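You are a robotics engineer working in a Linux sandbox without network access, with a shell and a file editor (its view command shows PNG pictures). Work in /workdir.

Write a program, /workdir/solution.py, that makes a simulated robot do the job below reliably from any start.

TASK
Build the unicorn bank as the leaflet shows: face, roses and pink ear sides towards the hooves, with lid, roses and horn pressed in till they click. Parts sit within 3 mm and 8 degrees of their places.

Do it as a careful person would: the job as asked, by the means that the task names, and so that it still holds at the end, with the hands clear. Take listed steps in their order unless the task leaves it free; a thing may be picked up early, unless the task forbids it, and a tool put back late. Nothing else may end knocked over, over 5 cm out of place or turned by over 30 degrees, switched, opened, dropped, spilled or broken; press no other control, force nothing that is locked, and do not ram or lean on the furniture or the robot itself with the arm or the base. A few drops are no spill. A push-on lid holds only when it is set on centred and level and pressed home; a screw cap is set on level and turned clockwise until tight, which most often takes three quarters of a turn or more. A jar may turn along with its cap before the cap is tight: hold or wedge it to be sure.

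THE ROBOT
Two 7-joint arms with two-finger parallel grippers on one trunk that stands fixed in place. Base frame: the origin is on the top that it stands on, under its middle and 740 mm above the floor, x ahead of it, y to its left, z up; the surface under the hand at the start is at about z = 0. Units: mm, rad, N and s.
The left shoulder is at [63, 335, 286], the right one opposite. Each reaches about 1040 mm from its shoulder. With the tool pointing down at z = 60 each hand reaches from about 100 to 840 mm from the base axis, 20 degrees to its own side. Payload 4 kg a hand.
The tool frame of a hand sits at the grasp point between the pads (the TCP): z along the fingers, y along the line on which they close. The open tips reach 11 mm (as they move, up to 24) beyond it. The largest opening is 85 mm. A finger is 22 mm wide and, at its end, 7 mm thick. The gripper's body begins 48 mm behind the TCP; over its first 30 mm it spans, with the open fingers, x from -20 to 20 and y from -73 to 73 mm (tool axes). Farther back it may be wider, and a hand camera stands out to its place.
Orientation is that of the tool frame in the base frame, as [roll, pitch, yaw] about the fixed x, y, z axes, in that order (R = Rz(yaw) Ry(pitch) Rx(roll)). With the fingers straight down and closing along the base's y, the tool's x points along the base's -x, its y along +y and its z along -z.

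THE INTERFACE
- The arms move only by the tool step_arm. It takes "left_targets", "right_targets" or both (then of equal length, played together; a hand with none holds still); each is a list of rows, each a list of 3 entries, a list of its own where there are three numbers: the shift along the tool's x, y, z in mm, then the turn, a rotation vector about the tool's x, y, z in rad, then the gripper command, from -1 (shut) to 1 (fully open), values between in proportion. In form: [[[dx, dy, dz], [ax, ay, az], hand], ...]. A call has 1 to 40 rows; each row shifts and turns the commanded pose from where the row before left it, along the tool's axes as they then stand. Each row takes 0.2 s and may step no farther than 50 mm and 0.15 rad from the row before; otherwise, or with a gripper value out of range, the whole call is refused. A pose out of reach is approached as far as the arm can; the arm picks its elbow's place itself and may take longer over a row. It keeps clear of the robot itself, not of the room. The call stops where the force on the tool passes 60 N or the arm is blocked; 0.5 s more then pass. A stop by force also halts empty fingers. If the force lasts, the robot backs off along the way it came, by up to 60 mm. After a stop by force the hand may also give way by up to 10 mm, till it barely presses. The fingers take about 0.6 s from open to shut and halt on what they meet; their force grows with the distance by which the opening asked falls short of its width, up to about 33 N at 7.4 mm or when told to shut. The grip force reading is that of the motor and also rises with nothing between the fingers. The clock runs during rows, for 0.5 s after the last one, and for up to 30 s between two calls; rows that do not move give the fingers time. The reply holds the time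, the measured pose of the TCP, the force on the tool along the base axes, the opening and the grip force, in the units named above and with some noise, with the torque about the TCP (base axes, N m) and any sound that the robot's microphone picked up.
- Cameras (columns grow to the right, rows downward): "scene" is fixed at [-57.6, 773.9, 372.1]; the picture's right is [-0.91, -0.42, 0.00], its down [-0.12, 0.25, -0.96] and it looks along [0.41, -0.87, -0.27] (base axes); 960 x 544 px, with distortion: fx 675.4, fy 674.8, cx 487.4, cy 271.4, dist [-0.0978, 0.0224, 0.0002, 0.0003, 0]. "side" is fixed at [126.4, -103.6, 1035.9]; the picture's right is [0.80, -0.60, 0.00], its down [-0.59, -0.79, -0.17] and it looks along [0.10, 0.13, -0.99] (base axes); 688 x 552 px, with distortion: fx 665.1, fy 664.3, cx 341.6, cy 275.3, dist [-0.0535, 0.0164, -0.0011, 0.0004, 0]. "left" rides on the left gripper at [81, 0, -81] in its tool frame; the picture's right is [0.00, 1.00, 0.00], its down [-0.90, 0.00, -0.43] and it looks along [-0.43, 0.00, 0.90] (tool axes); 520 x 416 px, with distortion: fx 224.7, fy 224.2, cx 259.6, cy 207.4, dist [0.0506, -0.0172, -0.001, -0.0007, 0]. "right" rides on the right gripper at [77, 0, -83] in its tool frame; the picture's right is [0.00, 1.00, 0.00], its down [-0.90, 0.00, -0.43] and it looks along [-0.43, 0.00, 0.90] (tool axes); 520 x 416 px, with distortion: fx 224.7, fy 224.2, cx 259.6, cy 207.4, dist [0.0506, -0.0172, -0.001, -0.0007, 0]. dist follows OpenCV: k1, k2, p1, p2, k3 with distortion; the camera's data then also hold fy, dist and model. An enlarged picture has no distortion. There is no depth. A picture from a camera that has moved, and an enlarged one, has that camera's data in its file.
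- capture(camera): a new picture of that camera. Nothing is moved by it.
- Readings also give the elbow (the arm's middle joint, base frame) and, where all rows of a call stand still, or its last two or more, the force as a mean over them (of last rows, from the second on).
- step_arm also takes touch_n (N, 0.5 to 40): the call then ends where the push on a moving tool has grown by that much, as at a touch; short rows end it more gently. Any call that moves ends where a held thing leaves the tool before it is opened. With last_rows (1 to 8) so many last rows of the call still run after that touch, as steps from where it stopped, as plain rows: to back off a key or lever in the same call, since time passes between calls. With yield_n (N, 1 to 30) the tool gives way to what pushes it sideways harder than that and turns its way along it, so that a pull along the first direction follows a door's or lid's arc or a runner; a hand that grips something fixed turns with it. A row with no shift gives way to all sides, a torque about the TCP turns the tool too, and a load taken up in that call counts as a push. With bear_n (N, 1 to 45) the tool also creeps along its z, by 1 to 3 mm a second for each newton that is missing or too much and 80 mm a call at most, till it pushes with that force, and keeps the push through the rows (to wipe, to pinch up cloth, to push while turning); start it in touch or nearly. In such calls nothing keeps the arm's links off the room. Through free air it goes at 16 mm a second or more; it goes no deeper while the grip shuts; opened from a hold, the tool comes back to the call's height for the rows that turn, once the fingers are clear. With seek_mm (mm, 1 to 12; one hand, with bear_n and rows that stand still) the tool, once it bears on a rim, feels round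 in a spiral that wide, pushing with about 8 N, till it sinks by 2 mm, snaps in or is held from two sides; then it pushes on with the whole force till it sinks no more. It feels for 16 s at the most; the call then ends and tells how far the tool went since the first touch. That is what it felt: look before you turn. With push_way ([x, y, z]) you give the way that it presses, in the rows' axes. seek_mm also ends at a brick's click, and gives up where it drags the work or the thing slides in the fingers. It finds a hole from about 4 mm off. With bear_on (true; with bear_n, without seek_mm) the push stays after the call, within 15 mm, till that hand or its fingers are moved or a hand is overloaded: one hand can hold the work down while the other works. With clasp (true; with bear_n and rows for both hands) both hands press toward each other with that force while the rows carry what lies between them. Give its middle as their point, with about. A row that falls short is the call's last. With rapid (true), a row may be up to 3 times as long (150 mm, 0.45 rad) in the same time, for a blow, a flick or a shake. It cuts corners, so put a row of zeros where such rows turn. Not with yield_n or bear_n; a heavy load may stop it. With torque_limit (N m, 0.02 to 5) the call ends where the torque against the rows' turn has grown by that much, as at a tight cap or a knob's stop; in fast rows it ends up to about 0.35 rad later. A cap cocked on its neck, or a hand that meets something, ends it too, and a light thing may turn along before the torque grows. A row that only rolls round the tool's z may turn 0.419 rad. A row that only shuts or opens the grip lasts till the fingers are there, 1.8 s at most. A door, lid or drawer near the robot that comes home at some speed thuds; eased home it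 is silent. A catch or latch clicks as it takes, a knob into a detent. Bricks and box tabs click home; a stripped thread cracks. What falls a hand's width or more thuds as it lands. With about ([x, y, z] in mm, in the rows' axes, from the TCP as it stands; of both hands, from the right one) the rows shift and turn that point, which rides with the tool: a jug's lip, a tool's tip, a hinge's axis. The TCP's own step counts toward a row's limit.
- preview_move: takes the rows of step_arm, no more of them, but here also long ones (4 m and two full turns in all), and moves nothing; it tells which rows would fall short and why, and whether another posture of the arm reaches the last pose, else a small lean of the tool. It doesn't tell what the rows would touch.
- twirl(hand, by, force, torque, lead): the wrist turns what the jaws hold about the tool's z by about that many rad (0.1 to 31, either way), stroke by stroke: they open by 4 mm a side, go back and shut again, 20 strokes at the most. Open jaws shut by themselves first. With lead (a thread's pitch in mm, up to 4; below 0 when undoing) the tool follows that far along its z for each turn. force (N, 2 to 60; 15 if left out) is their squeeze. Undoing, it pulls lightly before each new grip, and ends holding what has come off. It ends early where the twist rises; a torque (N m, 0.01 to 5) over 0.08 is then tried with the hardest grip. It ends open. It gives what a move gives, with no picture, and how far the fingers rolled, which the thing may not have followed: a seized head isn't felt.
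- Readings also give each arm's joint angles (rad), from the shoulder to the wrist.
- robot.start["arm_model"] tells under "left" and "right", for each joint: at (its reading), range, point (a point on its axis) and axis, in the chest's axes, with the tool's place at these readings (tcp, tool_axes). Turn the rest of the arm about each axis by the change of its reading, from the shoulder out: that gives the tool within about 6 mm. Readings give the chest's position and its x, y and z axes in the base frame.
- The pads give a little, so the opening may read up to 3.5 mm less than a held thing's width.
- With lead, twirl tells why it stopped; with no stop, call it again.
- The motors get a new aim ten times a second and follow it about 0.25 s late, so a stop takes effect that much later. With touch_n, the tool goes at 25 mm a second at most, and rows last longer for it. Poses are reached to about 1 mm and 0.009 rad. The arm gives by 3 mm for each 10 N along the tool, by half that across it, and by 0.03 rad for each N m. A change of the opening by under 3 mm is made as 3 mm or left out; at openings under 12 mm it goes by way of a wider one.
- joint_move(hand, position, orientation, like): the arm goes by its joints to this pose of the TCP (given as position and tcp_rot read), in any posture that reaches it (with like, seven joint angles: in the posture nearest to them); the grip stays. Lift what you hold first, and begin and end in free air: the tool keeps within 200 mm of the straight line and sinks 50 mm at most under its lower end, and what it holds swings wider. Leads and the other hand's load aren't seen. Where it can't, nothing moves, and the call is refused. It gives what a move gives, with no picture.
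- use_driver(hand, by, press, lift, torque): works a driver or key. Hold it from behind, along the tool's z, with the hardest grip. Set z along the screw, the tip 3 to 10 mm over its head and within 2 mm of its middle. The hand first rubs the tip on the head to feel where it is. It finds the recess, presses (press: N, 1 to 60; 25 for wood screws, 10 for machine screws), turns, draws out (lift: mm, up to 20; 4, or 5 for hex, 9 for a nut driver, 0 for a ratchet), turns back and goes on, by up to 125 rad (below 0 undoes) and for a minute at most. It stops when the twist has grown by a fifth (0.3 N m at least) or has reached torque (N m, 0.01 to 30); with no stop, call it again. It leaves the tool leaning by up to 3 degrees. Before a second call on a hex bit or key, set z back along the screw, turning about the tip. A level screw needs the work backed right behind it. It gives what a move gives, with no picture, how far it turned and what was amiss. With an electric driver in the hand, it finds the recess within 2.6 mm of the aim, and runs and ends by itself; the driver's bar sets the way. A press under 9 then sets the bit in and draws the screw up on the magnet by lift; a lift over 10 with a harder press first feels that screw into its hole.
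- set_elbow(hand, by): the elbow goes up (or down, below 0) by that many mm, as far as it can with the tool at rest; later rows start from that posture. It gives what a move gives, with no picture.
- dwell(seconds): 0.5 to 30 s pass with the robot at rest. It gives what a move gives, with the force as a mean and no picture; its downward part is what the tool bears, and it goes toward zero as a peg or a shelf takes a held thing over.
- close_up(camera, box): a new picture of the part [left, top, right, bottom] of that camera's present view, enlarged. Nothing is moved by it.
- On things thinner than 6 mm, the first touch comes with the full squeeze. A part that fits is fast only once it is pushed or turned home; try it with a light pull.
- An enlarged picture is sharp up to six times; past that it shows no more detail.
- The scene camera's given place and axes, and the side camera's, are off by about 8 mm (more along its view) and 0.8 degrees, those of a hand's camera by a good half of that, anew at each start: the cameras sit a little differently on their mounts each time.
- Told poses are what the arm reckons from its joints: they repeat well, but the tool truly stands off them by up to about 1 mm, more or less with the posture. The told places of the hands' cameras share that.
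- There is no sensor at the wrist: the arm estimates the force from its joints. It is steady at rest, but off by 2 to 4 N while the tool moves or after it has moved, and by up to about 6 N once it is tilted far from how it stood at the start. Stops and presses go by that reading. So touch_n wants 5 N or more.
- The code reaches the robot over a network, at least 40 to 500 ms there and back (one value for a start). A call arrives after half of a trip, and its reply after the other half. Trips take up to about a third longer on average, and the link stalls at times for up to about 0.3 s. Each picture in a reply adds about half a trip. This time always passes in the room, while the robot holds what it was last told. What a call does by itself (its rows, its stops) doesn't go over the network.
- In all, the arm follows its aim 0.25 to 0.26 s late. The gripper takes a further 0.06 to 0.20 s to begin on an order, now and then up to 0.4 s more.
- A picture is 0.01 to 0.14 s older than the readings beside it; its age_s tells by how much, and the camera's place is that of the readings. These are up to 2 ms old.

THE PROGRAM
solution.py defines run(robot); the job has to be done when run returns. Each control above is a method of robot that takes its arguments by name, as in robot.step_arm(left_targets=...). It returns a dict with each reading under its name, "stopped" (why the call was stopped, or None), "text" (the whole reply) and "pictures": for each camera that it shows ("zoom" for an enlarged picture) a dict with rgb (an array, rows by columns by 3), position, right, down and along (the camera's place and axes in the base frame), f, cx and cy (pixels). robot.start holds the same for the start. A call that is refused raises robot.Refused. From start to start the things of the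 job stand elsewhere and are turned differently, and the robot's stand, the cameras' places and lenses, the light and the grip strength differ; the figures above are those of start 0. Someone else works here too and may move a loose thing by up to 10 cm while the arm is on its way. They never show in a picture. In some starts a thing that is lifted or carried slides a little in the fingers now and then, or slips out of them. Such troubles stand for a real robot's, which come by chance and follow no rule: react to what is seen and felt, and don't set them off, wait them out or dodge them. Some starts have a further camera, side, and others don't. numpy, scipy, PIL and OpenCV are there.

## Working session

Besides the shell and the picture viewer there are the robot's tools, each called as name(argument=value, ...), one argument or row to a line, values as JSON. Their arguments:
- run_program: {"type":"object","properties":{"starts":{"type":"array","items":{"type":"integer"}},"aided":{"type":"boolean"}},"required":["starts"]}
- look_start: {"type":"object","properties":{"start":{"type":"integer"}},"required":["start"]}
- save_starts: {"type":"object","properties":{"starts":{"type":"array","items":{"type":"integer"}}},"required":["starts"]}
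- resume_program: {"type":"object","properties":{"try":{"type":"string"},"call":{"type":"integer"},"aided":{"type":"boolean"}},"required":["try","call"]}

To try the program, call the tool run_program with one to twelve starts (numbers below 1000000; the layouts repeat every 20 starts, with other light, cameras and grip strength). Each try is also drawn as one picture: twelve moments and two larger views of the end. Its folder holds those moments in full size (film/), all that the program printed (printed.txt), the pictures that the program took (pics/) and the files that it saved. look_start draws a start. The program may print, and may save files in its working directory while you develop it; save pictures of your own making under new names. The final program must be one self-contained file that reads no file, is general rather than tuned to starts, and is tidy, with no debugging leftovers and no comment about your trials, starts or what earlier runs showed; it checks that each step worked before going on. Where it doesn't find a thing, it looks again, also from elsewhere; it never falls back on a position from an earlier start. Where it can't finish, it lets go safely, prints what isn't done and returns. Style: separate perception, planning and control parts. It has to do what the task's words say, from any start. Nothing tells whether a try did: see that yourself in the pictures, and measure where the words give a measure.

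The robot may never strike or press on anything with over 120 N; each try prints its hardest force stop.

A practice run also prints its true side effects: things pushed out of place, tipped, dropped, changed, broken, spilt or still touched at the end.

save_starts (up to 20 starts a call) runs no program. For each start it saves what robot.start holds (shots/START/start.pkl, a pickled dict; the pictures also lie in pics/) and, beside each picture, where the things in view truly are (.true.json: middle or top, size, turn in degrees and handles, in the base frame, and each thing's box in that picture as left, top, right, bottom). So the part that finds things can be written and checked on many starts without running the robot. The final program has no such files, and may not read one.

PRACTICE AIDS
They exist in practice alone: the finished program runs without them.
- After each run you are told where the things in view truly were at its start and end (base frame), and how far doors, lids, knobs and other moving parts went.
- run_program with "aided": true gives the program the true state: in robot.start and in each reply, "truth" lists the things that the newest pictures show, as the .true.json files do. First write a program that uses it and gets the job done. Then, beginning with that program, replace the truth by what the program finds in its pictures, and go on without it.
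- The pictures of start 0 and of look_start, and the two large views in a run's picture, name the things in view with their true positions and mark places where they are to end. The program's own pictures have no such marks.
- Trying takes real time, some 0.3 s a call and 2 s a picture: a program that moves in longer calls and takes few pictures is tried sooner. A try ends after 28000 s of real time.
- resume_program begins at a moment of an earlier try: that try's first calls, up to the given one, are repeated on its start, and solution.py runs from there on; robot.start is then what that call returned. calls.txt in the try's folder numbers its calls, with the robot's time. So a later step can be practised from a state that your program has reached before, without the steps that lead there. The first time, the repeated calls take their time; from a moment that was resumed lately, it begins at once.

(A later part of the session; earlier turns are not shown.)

```bash
cd /workdir && wc -l src/*.py && cat src/f_grasps.py
```

```text
   256 src/a_geometry.py
   268 src/b_vision.py
   607 src/c_finders.py
   262 src/d_arm.py
   145 src/e_routes.py
   340 src/f_grasps.py
   210 src/g_control.py
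   618 src/h_job.py
  2706 total
# ======================================================================================
# Planning: viewpoints and grasps
# ======================================================================================

def tilted_tools(yaws, tilts):
    """Tool orientations, by degrees of yaw and of tilt towards the camera's side."""
    return np.array([turn(Z * yaw * DEG) @ turn(Y * tilt * DEG) @ DOWN
                     for yaw in yaws for tilt in tilts])


def upright_tools(place, yaws=range(0, 360, 15)):
    return np.array([frame(rotation, place) for rotation in tilted_tools(yaws, [0])])


def viewpoints(camera, point, span, solids):
    """Tool poses from which the camera has the point that far off, clear of the fingers.

    With them come the directions from the point to the camera, and costs for blocked sight
    and for low fingers.
    """
    mark = camera.mount[:3, 3] + span * unit(Z - 0.2 * X)
    tools = np.array([frame(rotation, point - rotation @ mark)
                      for rotation in tilted_tools(range(0, 360, 20), range(-45, 46, 15))])
    lines = unit((tools @ camera.mount)[:, :3, 3] - point)
    sight = as_spheres(point + lines[:, None] * np.arange(22, 130, 8)[:, None])
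    blocked = np.clip(1 - gaps(sight, solids).min(1) / 12, 0, 1)
    return tools, lines, 4 * blocked + (np.maximum(0, 110 - tools[:, 2, 3]) / 40) ** 2


def crowding(directions, others, least):
    """By how much each direction comes nearer to some others than that angle."""
    return sum(np.maximum(0, least - angle_between(directions, other)) for other in others)


def peeks(camera, hover, points, blockers):
    """Poses beside and above a hovering tool, with costs for what they hide of some points."""
    shifts = grid(range(-120, 121, 40), range(-120, 121, 40), (0, 50, 100))
    tools, costs = np.array([shifted(hover, shift) for shift in shifts]), norm(shifts) / 100
    for index, tool in enumerate(tools):
        eye = (tool @ camera.mount)[:3, 3]
        local = apply(inverse(tool @ camera.mount), points)
        seen = np.all(np.abs(local[:, :2]) < local[:, 2:] * [0.95, 0.75], axis=1)
        for pose, boxes in blockers:
            seen &= ~hidden(eye, points, tool @ pose, boxes)
        steepness = angle_between(eye - points.mean(0), Z)
        costs[index] += 8 * (1 - seen.mean()) + 6 * max(0, steepness - 50 * DEG)
    return tools, costs


Span = namedtuple("Span", "wide tight loose")
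Span.__doc__ = "The openings asked for going round a part, for holding it and for letting it go."
SPANS = {"sleeve": Span(30, 0, 22), "lid": Span(24, 3, 22), "rose": Span(30, 17.4, 26),
         "ear": Span(18, 0, 14), "horn": Span(30, 16.4, 24)}
EDGEWISE = Span(32, 18.5, 26.5)         # for an ear that is taken by its edges

Grasps = namedtuple("Grasps", "poses costs span")
Grasps.__doc__ = "Tool poses in a part's frame, what each costs, and the openings for them."

# For each kind of part: the height above its seat at which it enters the bank, and the depths
# at which it may be let go, the best first.
ENTRIES = {"sleeve": (86.0, (67,)), "lid": (CUP_HEIGHT + LID_DEPTH - LID_SEAT, (6,)),
           "rose": (PEG_LENGTH, (7, 5.5, 4)), "ear": (EAR_TAB[1], (10, 7, 4)),
           "horn": (PEG_LENGTH, (7, 5.5, 4))}
HOVER = 55.0                            # hands come straight down from so high


def gathered(choices, span):
    """Grasps from pairs of a pose and a cost."""
    choices = list(choices)
    return Grasps(np.reshape([pose for pose, _ in choices], (-1, 4, 4)),
                  np.array([cost for _, cost in choices], float), span)


def pinch(point, pointing, closing, depth, width, offset=0.0):
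    """The tool pose at which the pads hold a point, so far from their tips and middles."""
    across = np.cross(closing, pointing)
    return frame(np.column_stack([across, closing, pointing]),
                 point + pointing * (depth - fingertip(width)) - across * offset)


def sleeve_grasps():
    """Pinches on the wall, by preference upright and with a cheek towards the camera."""
    for angle, side, tilt in grid(np.arange(0, 360, 15) * DEG, (-1, 1), (-20 * DEG, 0, 20 * DEG)):
        closing = side * heading(angle)
        grasp = pinch(47.0 * heading(angle), turn(closing * tilt) @ -Z, closing, 13.0, 4.0)
        camera = apply(grasp, 80 * X) * [1, 1, 0]
        yield grasp, 2 * abs(tilt) + 1.5 * (angle_between(camera, -Y) > 60 * DEG)


def lid_grasps():
    """Pinches on the mane's sides, by preference upright and with the holes in sight."""
    for side, tilt in grid((-1, 1), np.arange(-60, 61, 15) * DEG):
        pointing = turn(X * tilt) @ -Z
        depth = (12.0 - 0.5 * PAD_WIDTH * abs(np.sin(tilt))) / np.cos(tilt)
        grasp = pinch(MANE_FOOT + 15.5 * Z, pointing, side * X, depth, MANE_SIZE[0])
        yield grasp, 1.5 * tilt ** 2 + (grasp[1, 0] > 0) * (0.4 + 4 * max(0, tilt))


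def ear_grasps(tilts):
    """Pinches on the faces, by preference deep and from the tip."""
    for side, tilt, depth in grid((-1, 1), np.array(tilts) * DEG, (10, 4)):
        grasp = pinch(19 * Z, turn(Y * -side * tilt) @ -Z, side * Y, depth, EAR_THICKNESS)
        yield grasp, 2 * tilt ** 2 + 0.1 * (10 - depth)


def edge_grasps(slants, sides=(1,)):
    """Pinches on an ear's edges where it is widest, slanting in from its tip over one face.

    A corner of each pad holds it.  Side 1 has the camera at the tab.
    """
    for face, slant, side in grid((-1, 1), slants, sides):
        pointing, height = turn(X * face * slant * DEG) @ -Z, 24 if slant == 90 else 12
        grasp = pinch(height * Z, pointing, -side * face * X, 0, 22.0, -side * PAD_WIDTH / 2)
        yield grasp, 0.02 * slant


def peg_grasps(kind, slants, sides=(1,)):
    """Pinches across a turned body, slanting in from its top; side 1 has the camera at the peg.

    The best ones have the body's axis deep between the pads, and low down on the body.
    """
    levels = np.arange(0.0, 32 if kind == "horn" else 15)
    for slant, side, height, reach in grid(slants, sides, levels[1:-1:2], np.arange(-4, 7, 1.5)):
        pointing = turn(Y * -slant * DEG) @ -Z
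        grasp = pinch(height * Z + reach * X, pointing, side * Y, 0, 19.0)
        axis = apply(inverse(grasp), levels[:, None] * Z)
        inside = np.minimum(PAD_WIDTH / 2 - np.abs(axis[:, 0]), fingertip(19.0) - axis[:, 2])
        firm = levels[inside > 2.5]
        if len(firm) >= 4:
            yield grasp, 0.1 * max(0, firm[0] - 3) + 0.3 * max(0, 6.5 - inside.max())


def clearing_grasps(name, pose, opening):
    """Pinches from any side that may get a small part out of a corner."""
    points = apply(pose, surface_points(SHAPES[kind_of(name)]))
    body = apply(pose, (8 if is_turned(name) else 14) * Z)
    for yaw, tilt, offset in grid(range(0, 360, 15), range(-60, 61, 20), (-7, 0, 7)):
        closing = heading(yaw * DEG)
        pointing = turn(closing * tilt * DEG) @ -Z
        local = apply(inverse(pinch(body, pointing, closing, 0, opening, offset)), points)
        between = local[np.abs(local[:, 0]) < PAD_WIDTH / 2 + 2, 1]
        middle = body + closing * (between.min() + between.max()) / 2
        for depth in (6, 3, 0) if np.ptp(between) < opening - 3 else ():
            grasp = inverse(pose) @ pinch(middle, pointing, closing, depth, opening - 5, offset)
            askew = abs(grasp[2, 1]) if is_turned(name) else 8 * abs(grasp[0, 1] * grasp[2, 1])
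            yield grasp, 0.1 * abs(offset) + 0.3 * (6 - depth) + askew


def usual_grasps(name):
    """The sets of grasps with which a part may be set in, the best first."""
    kind = kind_of(name)
    choices = {"sleeve": sleeve_grasps(), "lid": lid_grasps(),
               "rose": peg_grasps("rose", (45, 60, 72)), "ear": ear_grasps(range(-60, 61, 15)),
               "horn": peg_grasps("horn", (40, 50, 60, 70))}[kind]
    yield gathered(choices, SPANS[kind])
    if kind == "ear":
        yield gathered(edge_grasps((30, 40, 50, 60)), EDGEWISE)


def spins(name, step):
    """The turns about its own z that leave a part the same."""
    angles = np.arange(0, 360 if is_turned(name) else 1, step) * DEG
    return np.array([level_frame((0, 0, 0), angle) for angle in angles])


def seatings(room, name, step):
    """The poses at which a part may be let go in the bank, and costs for the shallow ones."""
    (entry, depths), poses = ENTRIES[kind_of(name)], room.seat(name) @ spins(name, step)
    return (np.vstack([raised(poses, entry - depth) for depth in depths]),
            np.repeat(0.3 * (depths[0] - np.array(depths)), len(poses)))


def lift_at_bank(name):
    return HOVER + ENTRIES[kind_of(name)][1][0]


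def costing(grasps, costs):
    """The grasps with some costs added, but for those that become impossible."""
    costs = grasps.costs + costs
    return Grasps(grasps.poses[np.isfinite(costs)], costs[np.isfinite(costs)], grasps.span)


def all_round(grasps, name, pose):
    """The grasps from every side of a turned part, beginning with the side that is up."""
    spun = spins(name, 12)
    if is_turned(name):
        spun = level_frame((0, 0, 0), np.arctan2(-pose[2, 1], -pose[2, 0])) @ spun
    return Grasps((spun @ grasps.poses[:, None]).reshape(-1, 4, 4),
                  grasps.costs.repeat(len(spun)), grasps.span)


def lean_costs(tools):
    """Tools have to point downward, by preference with their fingers at the same height."""
    return np.where(tools[:, 2, 2] < -0.4, 4 * tools[:, 2, 1] ** 2, np.inf)


def for_taking(arm, solids, pose, grasps):
    """Those grasps with which an arm can take a part at that pose."""
    grasps = costing(grasps, lean_costs(pose @ grasps.poses))
    return costing(grasps, site_costs(arm, pose @ grasps.poses, grasps.span.wide, solids, HOVER))


def for_setting(arm, room, solids, name, grasps):
    """Those grasps with which an arm can set a part in."""
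    poses, depth_costs = seatings(room, name, 20)
    tools = (poses @ grasps.poses[:, None]).reshape(-1, 4, 4)
    costs = site_costs(arm, tools, grasps.span.loose, solids, lift_at_bank(name))
    return costing(grasps, (costs.reshape(-1, len(poses)) + depth_costs).min(1))


def first_usable(sets):
    return next((grasps for grasps in sets if len(grasps.costs)), None)


def building_grasps(arm, room, solids, name):
    """The grasps with which an arm can take a part and also set it in, or None."""
    pose = room.poses[name]
    return first_usable(
        for_taking(arm, solids, pose,
                   all_round(for_setting(arm, room, solids, name, grasps), name, pose))
        for grasps in usual_grasps(name))


# The ways in which each kind of part may be let go a little above the table, the best first.
# A rose or the horn that lies has its x pointing down.  An ear that is let go at a lean, on its
# tab or on an edge, falls on its back.
ON_ITS_BACK = frame(turn(X * -90 * DEG), (0, -14, 2.5))
ON_ITS_FACE = frame(turn(X * 90 * DEG), (0, 14, 2.5))
ON_ITS_TAB = frame(turn(X * -16 * DEG), (0, -15, EAR_TAB[1] + 0.5))
RESTS = {
    "sleeve": [frame(place=Z * (SLEEVE_HEIGHT + 0.5))],
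    "lid": [frame(place=Z * (LID_DEPTH + 0.5))],
    "rose": [frame(turn(Y * 86 * DEG), (-3, 0, 10.7)), frame(turn(Y * np.pi), 17 * Z),
             frame(place=Z * (PEG_LENGTH + 0.5))],
    "horn": [frame(turn(Y * 102 * DEG), (-22, 0, 13.9))],
    "ear": [ON_ITS_BACK, ON_ITS_TAB,
            *(frame(turn(Y * roll * DEG), 11 * Z) @ ON_ITS_BACK for roll in (-60, 60)), ON_ITS_FACE],
}


def for_resting(rest, grasps):
    """Those grasps that leave room for the table when their part rests so."""
    tools = rest @ grasps.poses
    return costing(grasps, lean_costs(tools) + hand_costs(tools, grasps.span.wide, [TABLE], HOVER))


def tipping_grasps():
    """The grasps with which an ear that lies on its face can be stood on its tab."""
    return for_resting(ON_ITS_TAB, gathered(edge_grasps(range(30, 51, 5), (1, -1)), EDGEWISE))


def shifting_grasps(arm, room, solids, name):
    """The grasps with which an arm can take a part to lay it down afresh, or None."""
    pose, kind = room.poses[name], kind_of(name)
    if is_turned(name):
        across = gathered(peg_grasps(kind, range(60, 136, 15), (1, -1)), SPANS[kind])
        across = costing(across, hand_costs(RESTS[kind][0] @ across.poses, 26, [TABLE], HOVER)
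                         + (across.poses[:, 2, 0] > 0))
        sets, openings = [all_round(across, name, pose)], (27, 34)
    elif kind == "ear":
        sets = [gathered(ear_grasps(range(-105, 106, 15)), SPANS[kind]),
                *([tipping_grasps()] if pose[2, 1] > 0.5 else []),
                gathered(edge_grasps(range(30, 91, 15), (1, -1)), EDGEWISE)]
        openings = (34, 60)
    else:
        sets, openings = usual_grasps(name), ()
    sets = itertools.chain(sets, (
        gathered(clearing_grasps(name, pose, wide), Span(wide, wide - 9.5, wide))
        for wide in openings))
    return first_usable(for_taking(arm, solids, pose, grasps) for grasps in sets)


def free_places(room, name):
    """The best places on bare table for a part, as level poses, and their costs."""
    places = grid(range(170, 451, 35), range(-455, 561, 35), (0,))
    radius = EXTENTS[kind_of(name)][1]
    spare = gaps(as_spheres(places + 8 * Z, radius), room.things([name]), 45)
    costs = np.where(spare > 5, (45 - spare) / 12 + norm(places - room.poses[name][:3, 3]) / 150
                     + np.maximum(0, 240 - norm(places)) / 50, np.inf)
    best, yaws = costs.argsort()[:30], np.arange(0, 360, 30) * DEG
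    return (np.array([level_frame(place, yaw) for place in places[best] for yaw in yaws]),
            costs[best].repeat(len(yaws)))


def retaking_costs(arm, solids, places, rest, sets):
    """What it costs to take a part that rests so at each place, with the best of some grasps."""
    grasps = first_usable(for_resting(rest, grasps) for grasps in sets)
    if grasps is None:
        return np.inf
    tools = places @ rest @ grasps.poses[grasps.costs.argmin()]
    return grasps.costs.min() + site_costs(arm, tools, grasps.span.wide, solids, HOVER)


def resting_tools(arm, room, solids, name, grip, opening):
    """Tool poses at which to lay a held part down so that it is easily built in, and costs."""
    sets = [for_setting(arm, room, solids, name, grasps) for grasps in usual_grasps(name)]
    places, place_costs = free_places(room, name)
    tools, costs, pointing = [], [], inverse(grip)[:3, 2]
    spin = level_frame((0, 0, 0), -np.arctan2(pointing[1], pointing[0]) * is_turned(name))
    for rank, rest in enumerate(RESTS[kind_of(name)]):
        tool = rest @ spin @ inverse(grip)
        drop = max(0, 1 - apply(tool, finger_points(opening)[:, :3])[:, 2].min())
        tools.append(places @ raised(tool, drop))
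        if rest is ON_ITS_FACE:
            later = 5 + retaking_costs(arm, solids, places, rest, [tipping_grasps()])
        else:
            later = retaking_costs(arm, solids, places, ON_ITS_BACK if name in EAR_SLOTS else rest,
                                   sets)
        costs.append(place_costs + 2 * rank + 0.3 * drop + lean_costs(tool[None])
                     + np.minimum(later, 18))
    return np.vstack(tools), np.concatenate(costs)


def pressing_tools(room, name):
    """Upright poses at which shut fingertips are just above the spot where a part is pressed."""
    spot = {"lid": (0, -8, 0), "rose": (0, 0, 16), "horn": (0, 0, 59.5)}[kind_of(name)]
    tools = upright_tools(apply(room.poses[name], spot) + Z * (fingertip(0) + 4))
    return tools @ frame(place=Y * PAD_THICKNESS / 2 * (name == "horn"))


def next_peck(tool, name, misses):
    """The level shift at which to try a seat next, when the part has missed it at these.

    A part is least sure to be where it seems in the plane of the pads, and a round one
    tends to sit a little deep between them.
    """
    closing = unit(tool[:3, 1] * [1, 1, 0])
    steps = grid(np.arange(-7, 7.1, 0.5), np.arange(-4, 4.1, 0.5))
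    shifts = steps @ [np.cross(closing, Z), closing]
    likeliest, doubt, play = ((1, 0), (4, 2), 1.3) if is_turned(name) else ((0, 0), (4, 1.6), 1.0)

    def enters(shift):
        return 1 / (1 + (norm(shifts - shift) / play) ** 6)

    belief = (1 + norm((steps - likeliest) / doubt) ** 2) ** -3
    for miss in misses:
        belief *= 1 - 0.95 * enters(miss * [1, 1, 0])
    return max(shifts, key=lambda shift: enters(shift) @ belief)
```

```bash
cd /workdir && cat src/a_geometry.py src/d_arm.py
```

```text
"""Builds the unicorn bank: sleeve, lid, three roses, two ears and the horn.

The file has five parts: geometry and the parts' dimensions, perception (pictures to
poses), planning (poses to grasps and routes), control (routes to robot calls) and the
job itself.  Lengths are in mm, angles in rad, poses are 4 x 4 matrices in the base frame.
"""
import contextlib
import copy
import heapq
import itertools
from collections import namedtuple

import cv2
import numpy as np
from numpy.linalg import inv as inverse
from scipy.linalg import block_diag
from scipy.optimize import least_squares
from scipy.spatial.transform import Rotation

# ======================================================================================
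# Geometry
# ======================================================================================

X, Y, Z = np.eye(3)
DOWN = np.diag([-1.0, 1.0, -1.0])       # fingers down, camera towards the robot
DEG = np.pi / 180


class Trouble(Exception):
    """A step did not work out; the message tells what was seen or felt."""


class Lost(Trouble):
    """A thing is not where it was last seen."""


class BadGrip(Trouble):
    """A part can't be set in the way it is held."""


class OutOfReach(Trouble):
    """A hand can't do what was asked of it."""


class Refusal(OutOfReach):
    """The robot has refused a call."""


def norm(v):
    return np.linalg.norm(v, axis=-1)


def unit(v):
    v = np.asarray(v, float)
    return v / np.maximum(norm(v), 1e-12)[..., None]


def wrap(angle):
    return (angle + np.pi) % (2 * np.pi) - np.pi


def turn(vector):
    """The rotation matrix of a rotation vector."""
    return cv2.Rodrigues(np.array(vector, float))[0]


def turn_vector(rotation):
    return Rotation.from_matrix(rotation).as_rotvec()


def swing(a, b):
    """The rotation vector of the least turn that takes direction a to direction b."""
    axis = np.cross(a, b)
    angle = np.arctan2(norm(axis), np.dot(a, b))
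    if norm(axis) < 1e-9:
        axis = np.cross(a, X if abs(a[0]) < 0.9 else Y)
    return unit(axis) * angle


def angle_between(a, b):
    return np.arccos(np.clip(np.sum(unit(a) * unit(b), axis=-1), -1, 1))


def heading(angle):
    return np.array([np.cos(angle), np.sin(angle), 0.0])


def frame(rotation=None, place=(0, 0, 0)):
    pose = np.eye(4)
    if rotation is not None:
        pose[:3, :3] = rotation
    pose[:3, 3] = place
    return pose


def level_frame(place, yaw):
    return frame(turn(Z * yaw), place)


def axis_frame(place, axis):
    """A pose whose z runs along the given axis."""
    return frame(turn(swing(Z, unit(axis))), place)


def yaw_of(pose):
    return np.arctan2(pose[1, 0] - pose[0, 1], pose[0, 0] + pose[1, 1])


def apply(pose, points):
    return np.asarray(points, float) @ pose[:3, :3].T + pose[:3, 3]


def shifted(pose, shift):
    return frame(pose[:3, :3], pose[:3, 3] + shift)


def nudged(pose, change):
    """The pose shifted by change[:3] and turned about its own origin by change[3:]."""
    return frame(turn(change[3:]) @ pose[:3, :3], pose[:3, 3] + change[:3])


def raised(poses, height):
    poses = np.array(poses)
    poses[..., 2, 3] += height
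    return poses


def levelled(pose):
    return level_frame(pose[:3, 3], yaw_of(pose))


def spun_like(pose, model):
    """The pose turned about its own z so that it comes nearest to another."""
    return pose @ level_frame((0, 0, 0), yaw_of(inverse(pose) @ model))


def difference(a, b):
    """The change that nudges pose a into pose b."""
    return np.r_[b[:3, 3] - a[:3, 3], turn_vector(b[:3, :3] @ a[:3, :3].T)]


def distance(a, b):
    return norm(a[:3, 3] - b[:3, 3])


def circle(radius, centre=(0, 0, 0), count=36):
    angles = np.linspace(0, 2 * np.pi, count, endpoint=False)
    return np.c_[np.cos(angles), np.sin(angles), np.zeros(count)] * radius + centre


def rectangle(centre, width, depth):
    corners = np.array([[-1, -1, 0], [1, -1, 0], [1, 1, 0], [-1, 1, 0]])
    return corners * [width / 2, depth / 2, 0] + centre


def grid(*axes):
    return np.array(list(itertools.product(*axes)), float)


# ======================================================================================
# Dimensions.  Every part's z points up when it is built in, and its -y to the hooves.
# ======================================================================================

# Cup: origin in the middle of its foot.
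CUP_HEIGHT, CUP_OUTER, CUP_FOOT, FOOT_HEIGHT = 90.0, 45.4, 53.9, 4.0
HOOVES, HOOF_RADIUS, HOOF_HEIGHT = np.array([[-25, -57.5, 0], [25, -57.5, 0]]), 12.5, 9.0

# Sleeve: origin in the middle of its upper rim.
SLEEVE_HEIGHT, SLEEVE_OUTER, SLEEVE_INNER = 85.0, 48.9, 46.4
SLEEVE_SEAT = 89.0                      # height of its rim on the cup
CHEEK_ANGLE, CHEEK_DEPTH = 35 * DEG, 57.0

# Lid: origin in the middle of its upper face.
LID_RADIUS, LID_DEPTH, LID_SEAT = 49.0, 13.4, 94.2
HOLE_RADIUS, SLOT_SIZE, COIN_SLOT_SIZE = 2.85, (11.5, 4.5), (28.0, 3.5)
COIN_SLOT = np.array([0, 36.5, 0])
MANE_FOOT, MANE_SIZE = np.array([0, 21.5, 0]), np.array([8.0, 23.0, 24.6])

# Where the leaflet puts each part on the lid, in the leaflet's order.
ROSE_HOLES = {"blue": (-25.5, -22.5, 0), "pink": (0, -34, 0), "yellow": (25.5, -22.5, 0)}
EAR_SLOTS = {"left ear": (-29.1, 9, 0), "right ear": (29.1, 9, 0)}
HORN_HOLE = {"horn": (0, -4, 0)}
SEATS = {name: np.array(place, float)
         for name, place in {**ROSE_HOLES, **EAR_SLOTS, **HORN_HOLE}.items()}


def kind_of(name):
    return "rose" if name in ROSE_HOLES else "ear" if name in EAR_SLOTS else name


def is_turned(name):
    return kind_of(name) in ("rose", "horn")


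# For each kind of part: the height of its middle, and the radius of a ball round it.
EXTENTS = {"cup": (45, 95), "sleeve": (-35, 75), "lid": (0, 62), "rose": (3, 24), "ear": (14, 34),
           "horn": (22, 44)}


def middle_of(name, pose):
    return apply(pose, EXTENTS[kind_of(name)][0] * Z)


# Roses and horn: origin where the peg meets the body.  Profiles are (height, radius).
PEG_LENGTH = 11.0
PEG = [(-11, 1.85), (-10, 2.8), (0, 2.8)]
ROSE_DISC = [(0, 9.5), (5.5, 9.5)]
ROSE_PETALS = [(5.5, 6.8), (13.5, 9.5), (16, 5.0)]
HORN_BODY = [(0, 10.5), (12.5, 10.5), (59.5, 0.8)]

# Ear: origin where the tab meets the body.  Outlines are (half width, height).
EAR_THICKNESS, EAR_TAB = 4.0, (10.8, 12.0)
EAR_OUTLINE = [(10.1, 0), (12.3, 10.7), (10.15, 22.6), (5.0, 33), (0, 39.5)]
EAR_PINK = [(0.633 * width, 4.7 + 0.73 * height) for width, height in EAR_OUTLINE]

# Parts boards: origin in the middle, on the table.  One of them carries the racks.
BOARD_SIZE, BOARD_TOP, RACK_TOP = 200.0, 9.0, 21.0
RACK_HOLES = np.array([(-60, -50, 0), (-15, -50, 0), (30, -50, 0), (60, 40, 0)]) + Z * RACK_TOP
EAR_STANDS = {"left ear": np.array([-55, 40, 21.0]), "right ear": np.array([0, 40, 21.0])}
RACK_BLOCKS = [((118, 28), (-15, -50, 0)), ((28, 28), (60, 40, 0)),
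               ((30, 17), (0, 40, 0)), ((30, 17), (-55, 40, 0))]

# Leaflet: origin in the middle of its lower edge, y away from the reader.
LEAFLET_WIDTH, LEAFLET_LENGTH, LEAFLET_SLOPE = 420.0, 297.0, 63 * DEG

# Gripper, in its tool frame.
MAX_OPENING, PAD_WIDTH, PAD_LENGTH, PAD_THICKNESS = 85.0, 22.0, 38.0, 7.0


def fingertip(opening):
    """How far the tips reach beyond the TCP at this opening."""
    return 24.0 - 13.0 * (opening / MAX_OPENING) ** 2


def finger_boxes(opening):
    """The fingers and the palm, as (low corner, high corner) in the tool frame."""
    tip, gap = fingertip(opening), opening / 2
    one_side = [((-11, gap, tip - PAD_LENGTH), (11, gap + PAD_THICKNESS, tip)),
                ((-7.5, gap + 5, tip - PAD_LENGTH), (7.5, gap + 13, tip - 7)),
                ((-15, gap, tip - 60), (15, gap + 30, tip - PAD_LENGTH))]
    boxes = [np.array(box, float) for box in one_side]
    boxes += [np.sort(box * [1, -1, 1], axis=0) for box in boxes]
    return boxes + [np.array([(-19.0, -66, -100), (19, 66, -48)])]


def solid_of(profile, count=36):
    """Points on the rings of a turned profile."""
    return np.vstack([circle(radius, (0, 0, height), count) for height, radius in profile])


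def mirrored(outline, y):
    """The closed loop of a symmetric flat outline, in the plane at that y."""
    half = np.array([(width, y, height) for width, height in outline], float)
    return np.vstack([half, half[-2::-1] * [-1, 1, 1]])


# ======================================================================================
# Planning: the arms' kinematics, and clearance from what stands in the room
# ======================================================================================

def turns(axis, angles):
    """Rotation matrices about one unit axis, for an array of angles."""
    cross = np.cross(np.eye(3), axis)
    angles = np.asarray(angles)[..., None, None]
    return np.eye(3) + np.sin(angles) * cross + (1 - np.cos(angles)) * (cross @ cross)


def ball_angles(rotations):
    """Both sets of z-y-z angles of each rotation, along a new last but one axis."""
    first = np.arctan2(rotations[..., 1, 2], rotations[..., 0, 2])
    bend = np.arccos(np.clip(rotations[..., 2, 2], -1, 1))
    last = np.arctan2(rotations[..., 2, 1], -rotations[..., 2, 0])
    return wrap(np.stack([np.stack([first, bend, last], -1),
                          np.stack([first + np.pi, -bend, last + np.pi], -1)], -2))


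class Arm:
    """An arm's joints.  Postures are solved for a ball shoulder, a hinge and a ball wrist."""

    SWIVELS = np.arange(-75, 76, 15) * DEG      # the elbow's lean from straight up

    def __init__(self, model, chest):
        self.limits = np.array(model["range"])
        self.zero = np.array(model["at"])
        self.points = apply(chest, model["point"])
        self.axes = unit(model["axis"]) @ chest[:3, :3].T
        self.tool = chest @ frame(np.transpose(model["tool_axes"]), model["tcp"])
        links = self.links(np.zeros(7))
        axes = np.einsum("jab,jb->ja", links[:, :3, :3], self.axes)
        self.upright = np.column_stack([np.cross(axes[1], Z), axes[1], Z])
        self.signs = np.sign([axis @ (axes[1] if j % 2 else Z) for j, axis in enumerate(axes)])
        self.flange = self.upright.T @ (links[6] @ self.tool)[:3, :3]
        self.shoulder = self.points[1]
        self.lengths = norm(np.diff([*self.points[1::2], self.tool[:3, 3]], axis=0))

    def links(self, postures):
        """How each link has moved from the model's posture, as (..., 7, 4, 4)."""
        moved, links = np.eye(4), []
        for point, axis, angle in zip(self.points, self.axes,
                                      np.moveaxis(postures - self.zero, -1, 0)):
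            step = np.zeros(np.shape(angle) + (4, 4))
            step[..., :3, :3] = turns(axis, angle)
            step[..., :3, 3] = point - step[..., :3, :3] @ point
            step[..., 3, 3] = 1
            moved = moved @ step
            links.append(moved)
        return np.stack(links, -3)

    def place(self, postures):
        """The tool's poses, and the elbow's and the wrist's places."""
        links = self.links(postures)
        elbow, wrist = (links[..., j, :3, :] @ np.r_[self.points[j], 1] for j in (3, 5))
        return links[..., 6, :, :] @ self.tool, elbow, wrist

    def postures(self, tools):
        """For n tool poses: postures (n, k, 7), their elbows (n, k, 3) and their slack (n, k).

        Slack is the least distance to a joint's limit, below 0 where there is no such posture.
        """
        upper, fore, hand = self.lengths
        wrists = tools[:, :3, 3] - hand * tools[:, :3, 2]
        span, way = norm(wrists - self.shoulder), unit(wrists - self.shoulder)
        bend = np.arccos(np.clip((span ** 2 - upper ** 2 - fore ** 2) / (2 * upper * fore), -1, 1))
        side = unit(np.cross(Z, way))
        lean = (np.cos(self.SWIVELS)[:, None] * np.cross(way, side)[:, None]
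                + np.sin(self.SWIVELS)[:, None] * side[:, None])
        rise = np.arctan2(fore * np.sin(bend), upper + fore * np.cos(bend))[:, None, None]
        along = np.cos(rise) * way[:, None] + np.sin(rise) * lean
        hinge = self.signs[3] * np.cross(lean, way[:, None])
        at_shoulder = self.upright.T @ np.stack([np.cross(hinge, along), hinge, along], -1)
        forearm = at_shoulder @ turns(Y, self.signs[3] * bend)[:, None]
        at_wrist = (np.swapaxes(forearm, -1, -2)
                    @ (self.upright.T @ tools[:, :3, :3] @ self.flange.T)[:, None])
        postures = np.zeros((len(tools), len(self.SWIVELS), 2, 2, 7))
        postures[..., :3] = ball_angles(at_shoulder)[:, :, :, None] * self.signs[:3]
        postures[..., 3] = bend[:, None, None, None]
        postures[..., 4:] = ball_angles(at_wrist)[:, :, None] * self.signs[4:]
        postures = postures.reshape(len(tools), 4 * len(self.SWIVELS), 7)
        elbows = np.repeat(self.shoulder + upper * along, 4, axis=1)
        return postures, elbows, self.slack(postures)

    def slack(self, postures):
        return np.minimum(postures - self.limits[:, 0], self.limits[:, 1] - postures).min(-1)

    def exact(self, posture, tool):
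        """The nearby posture that puts the tool at just that pose."""
        weights = np.array([1, 1, 1, 300, 300, 300])
        for _ in range(4):
            links = self.links(posture)
            axes = np.einsum("jab,jb->ja", links[:, :3, :3], self.axes)
            points = np.einsum("jab,jb->ja", links[:, :3, :3], self.points) + links[:, :3, 3]
            reached = links[6] @ self.tool
            slopes = (np.c_[np.cross(axes, reached[:3, 3] - points), axes] * weights).T
            posture = posture + slopes.T @ np.linalg.solve(
                slopes @ slopes.T + 400 * np.eye(6), difference(reached, tool) * weights)
        return posture


Solid = namedtuple("Solid", "pose half radius")
Solid.__doc__ = "A box about the pose's origin, grown by the radius in its x-y plane."


def block(width, depth, low, high, at=(0, 0, 0)):
    return Solid(frame(place=np.add(at, Z * (low + high) / 2)),
                 np.array([width, depth, high - low]) / 2, 0.0)


def post(radius, low, high, at=(0, 0, 0)):
    return block(0, 0, low, high, at)._replace(radius=radius)


def placed(pose, solids):
    return [solid._replace(pose=pose @ solid.pose) for solid in solids]


def rod(start, end, radius):
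    return placed(axis_frame(start, end - start),
                  [post(radius, -radius, norm(end - start) + radius)])


def boxes_of(solid):
    """The solid's pose, and boxes in it that together cover it."""
    corners = [solid.half + 1.1 * solid.radius * heading(angle * DEG) for angle in (20, 37, 53, 70)]
    return solid.pose, [np.array([-corner, corner]) for corner in corners[:4 if solid.radius else 1]]


PEG_SHAPE = [post(2.75, -PEG_LENGTH, 0)]
BOARD_SHAPE = [block(BOARD_SIZE, BOARD_SIZE, 0, BOARD_TOP)]
SHAPES = {
    "cup": [post(CUP_FOOT, 0, FOOT_HEIGHT), post(CUP_OUTER, 0, CUP_HEIGHT)]
           + [post(HOOF_RADIUS, 0, HOOF_HEIGHT + 2, hoof) for hoof in HOOVES],
    "sleeve": [post(SLEEVE_OUTER, -SLEEVE_HEIGHT, 0)],
    "lid": [post(LID_RADIUS, -LID_DEPTH, 0), block(*MANE_SIZE[:2], 0, MANE_SIZE[2], MANE_FOOT)],
    "rose": PEG_SHAPE + [post(9.5, 0, 5.5), post(10.5, 5.5, 16)],
    "horn": PEG_SHAPE + [post(10.5, 0, 19), post(9.2, 19, 30), post(7, 30, 44), post(4, 44, 60)],
    "ear": [block(EAR_TAB[0], EAR_THICKNESS, -EAR_TAB[1], 0), block(25, EAR_THICKNESS, 0, 27),
            block(17, EAR_THICKNESS, 27, 41)],
    "board": BOARD_SHAPE,
    "rack": BOARD_SHAPE + [block(*size, 0, RACK_TOP, at) for size, at in RACK_BLOCKS],
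    "leaflet": [block(LEAFLET_WIDTH, 130, 0, 100, Y * 130)] + placed(
        frame(turn(X * LEAFLET_SLOPE)),
        [block(LEAFLET_WIDTH + 20, LEAFLET_LENGTH, -40, 4, Y * LEAFLET_LENGTH / 2)]),
}
# The table, the trunk, and the bounds that keep the arms off the walls and the shelf ahead.
TABLE = block(4000, 4000, -200, 0)
SURROUNDINGS = [TABLE, post(52, 0, 75), block(160, 60, 65, 100), block(120, 80, 70, 135, X * -80),
                *rod(np.array([10, -6, 95]), np.array([-180, 0, 900]), 30),
                block(4000, 200, 0, 1500, Y * -665), block(200, 4000, 0, 1500, X * 780),
                block(400, 4000, 595, 690, X * 625), block(400, 4000, 510, 690, X * 730)]

# The gripper behind its fingers, as spheres (x, y, z, radius) with a margin.
HAND_BODY = np.array(
    [(x, y, -70, 22) for x in (-4, 4) for y in (-53, -26, 0, 26, 53)]
    + [(0, y, -92, 26) for y in (-35, 0, 35)] + [(0, 0, z, 46) for z in range(-135, -320, -30)]
    + [(82, 0, -99, 32), (50, 0, -108, 22)] + [(62, y, -153, 25) for y in (-28, 0, 28)]
    + [(-46, y, z, 17) for y in (-9, 9) for z in (-95, -112)], float)


def finger_points(opening):
    """Points on both fingers, as spheres without a radius."""
    counts = [(5, 2, 8), (3, 2, 6), (3, 4, 3)] * 2
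    return as_spheres(np.vstack([grid(*map(np.linspace, *box, count))
                                 for box, count in zip(finger_boxes(opening), counts)]))


def as_spheres(points, radius=0.0):
    return np.concatenate([points, np.full_like(points[..., :1], radius)], -1)


def surface_points(solids):
    """A few points on the edges of some solids."""
    ring = circle(1, count=12)
    return np.vstack([apply(solid.pose, np.sign(ring + 1e-3) * solid.half * [1, 1, 0]
                            + ring * solid.radius + Z * side * solid.half[2])
                      for solid in solids for side in (-1, 0, 1)])


def carried(tools, spheres):
    """Spheres of the tool's frame at each of n tool poses, as (n, m, 4)."""
    moved = np.empty((len(tools), *spheres.shape))
    moved[..., :3] = spheres[:, :3] @ np.swapaxes(tools[:, :3, :3], 1, 2) + tools[:, None, :3, 3]
    moved[..., 3] = spheres[:, 3]
    return moved


def gaps(spheres, solids, enough=40.0):
    """Each sphere's distance from the nearest solid, up to a distance that is enough."""
    points, radii = spheres[..., :3].reshape(-1, 3).astype(np.float32), spheres[..., 3].ravel()
    least = np.full(len(points), enough, float)
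    low, high = points.min(0, initial=np.inf), points.max(0, initial=-np.inf)
    reach = enough + radii.max(initial=0)
    for solid in solids:
        axes, centre = solid.pose[:3, :3], solid.pose[:3, 3]
        span = np.abs(axes) @ (solid.half + [solid.radius, solid.radius, 0])
        if np.max(np.maximum(low - centre, centre - high) - span) > reach:
            continue
        x, y, z = (np.abs((points - np.float32(centre)) @ np.float32(axes))
                   - np.float32(solid.half)).T
        flat = outside(x, y) - solid.radius
        least = np.minimum(least, outside(flat, z) - radii)
    return least.reshape(spheres.shape[:-1])


def outside(a, b):
    """The signed distance from a corner, given those from its two sides."""
    return np.sqrt(np.maximum(a, 0) ** 2 + np.maximum(b, 0) ** 2) + np.minimum(np.maximum(a, b), 0)


def line_of(start, end, shares, radius):
    """Spheres at some shares of the way between two arrays of points."""
    start, end = np.broadcast_arrays(start, end)
    shares = np.array(shares)[:, None]
    return as_spheres(start[..., None, :] * (1 - shares) + end[..., None, :] * shares, radius)


def limb_spheres(arm, elbows, wrists):
    return np.concatenate([line_of(arm.shoulder, elbows, (0.5, 0.75, 1), 62),
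                           line_of(elbows, wrists, (0.25, 0.5, 0.75, 1), 56)], -2)


def column_of(arm):
    return [post(62, 0, arm.shoulder[2] + 55, arm.points[0] * [1, 1, 0])]


def arm_solids(arm, posture):
    """An arm as it stands, for the other one to keep clear of."""
    tool, elbow, wrist = arm.place(posture)
    return (column_of(arm) + rod(arm.shoulder, elbow, 70) + rod(elbow, wrist, 65)
            + placed(tool, [post(62, -320, -100), post(115, -175, -45), post(80, -45, 35)]))


class Room:
    """Where the things were last seen, and which of them are built in."""

    def __init__(self):
        self.poses = {}
        self.built = ["cup"]

    def solids(self, without=()):
        return SURROUNDINGS + self.things(without)

    def things(self, without=()):
        return [solid for name, pose in self.poses.items() if name not in without
                for solid in placed(pose, SHAPES[kind_of(name)])]

    def seat(self, name):
        """The pose at which a part belongs."""
        if name in SEATS:
            return self.poses["lid"] @ frame(place=SEATS[name])
        return raised(self.poses["cup"], SLEEVE_SEAT if name == "sleeve" else LID_SEAT)

    def filled(self):
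        return [name for name in self.built if name in SEATS]

    def move_bank(self, name, pose):
        """Take the whole bank to where one of its parts is seen."""
        motion = levelled(pose) @ inverse(self.poses.setdefault(name, pose))
        self.poses.update({part: motion @ self.poses[part] for part in self.built})
```

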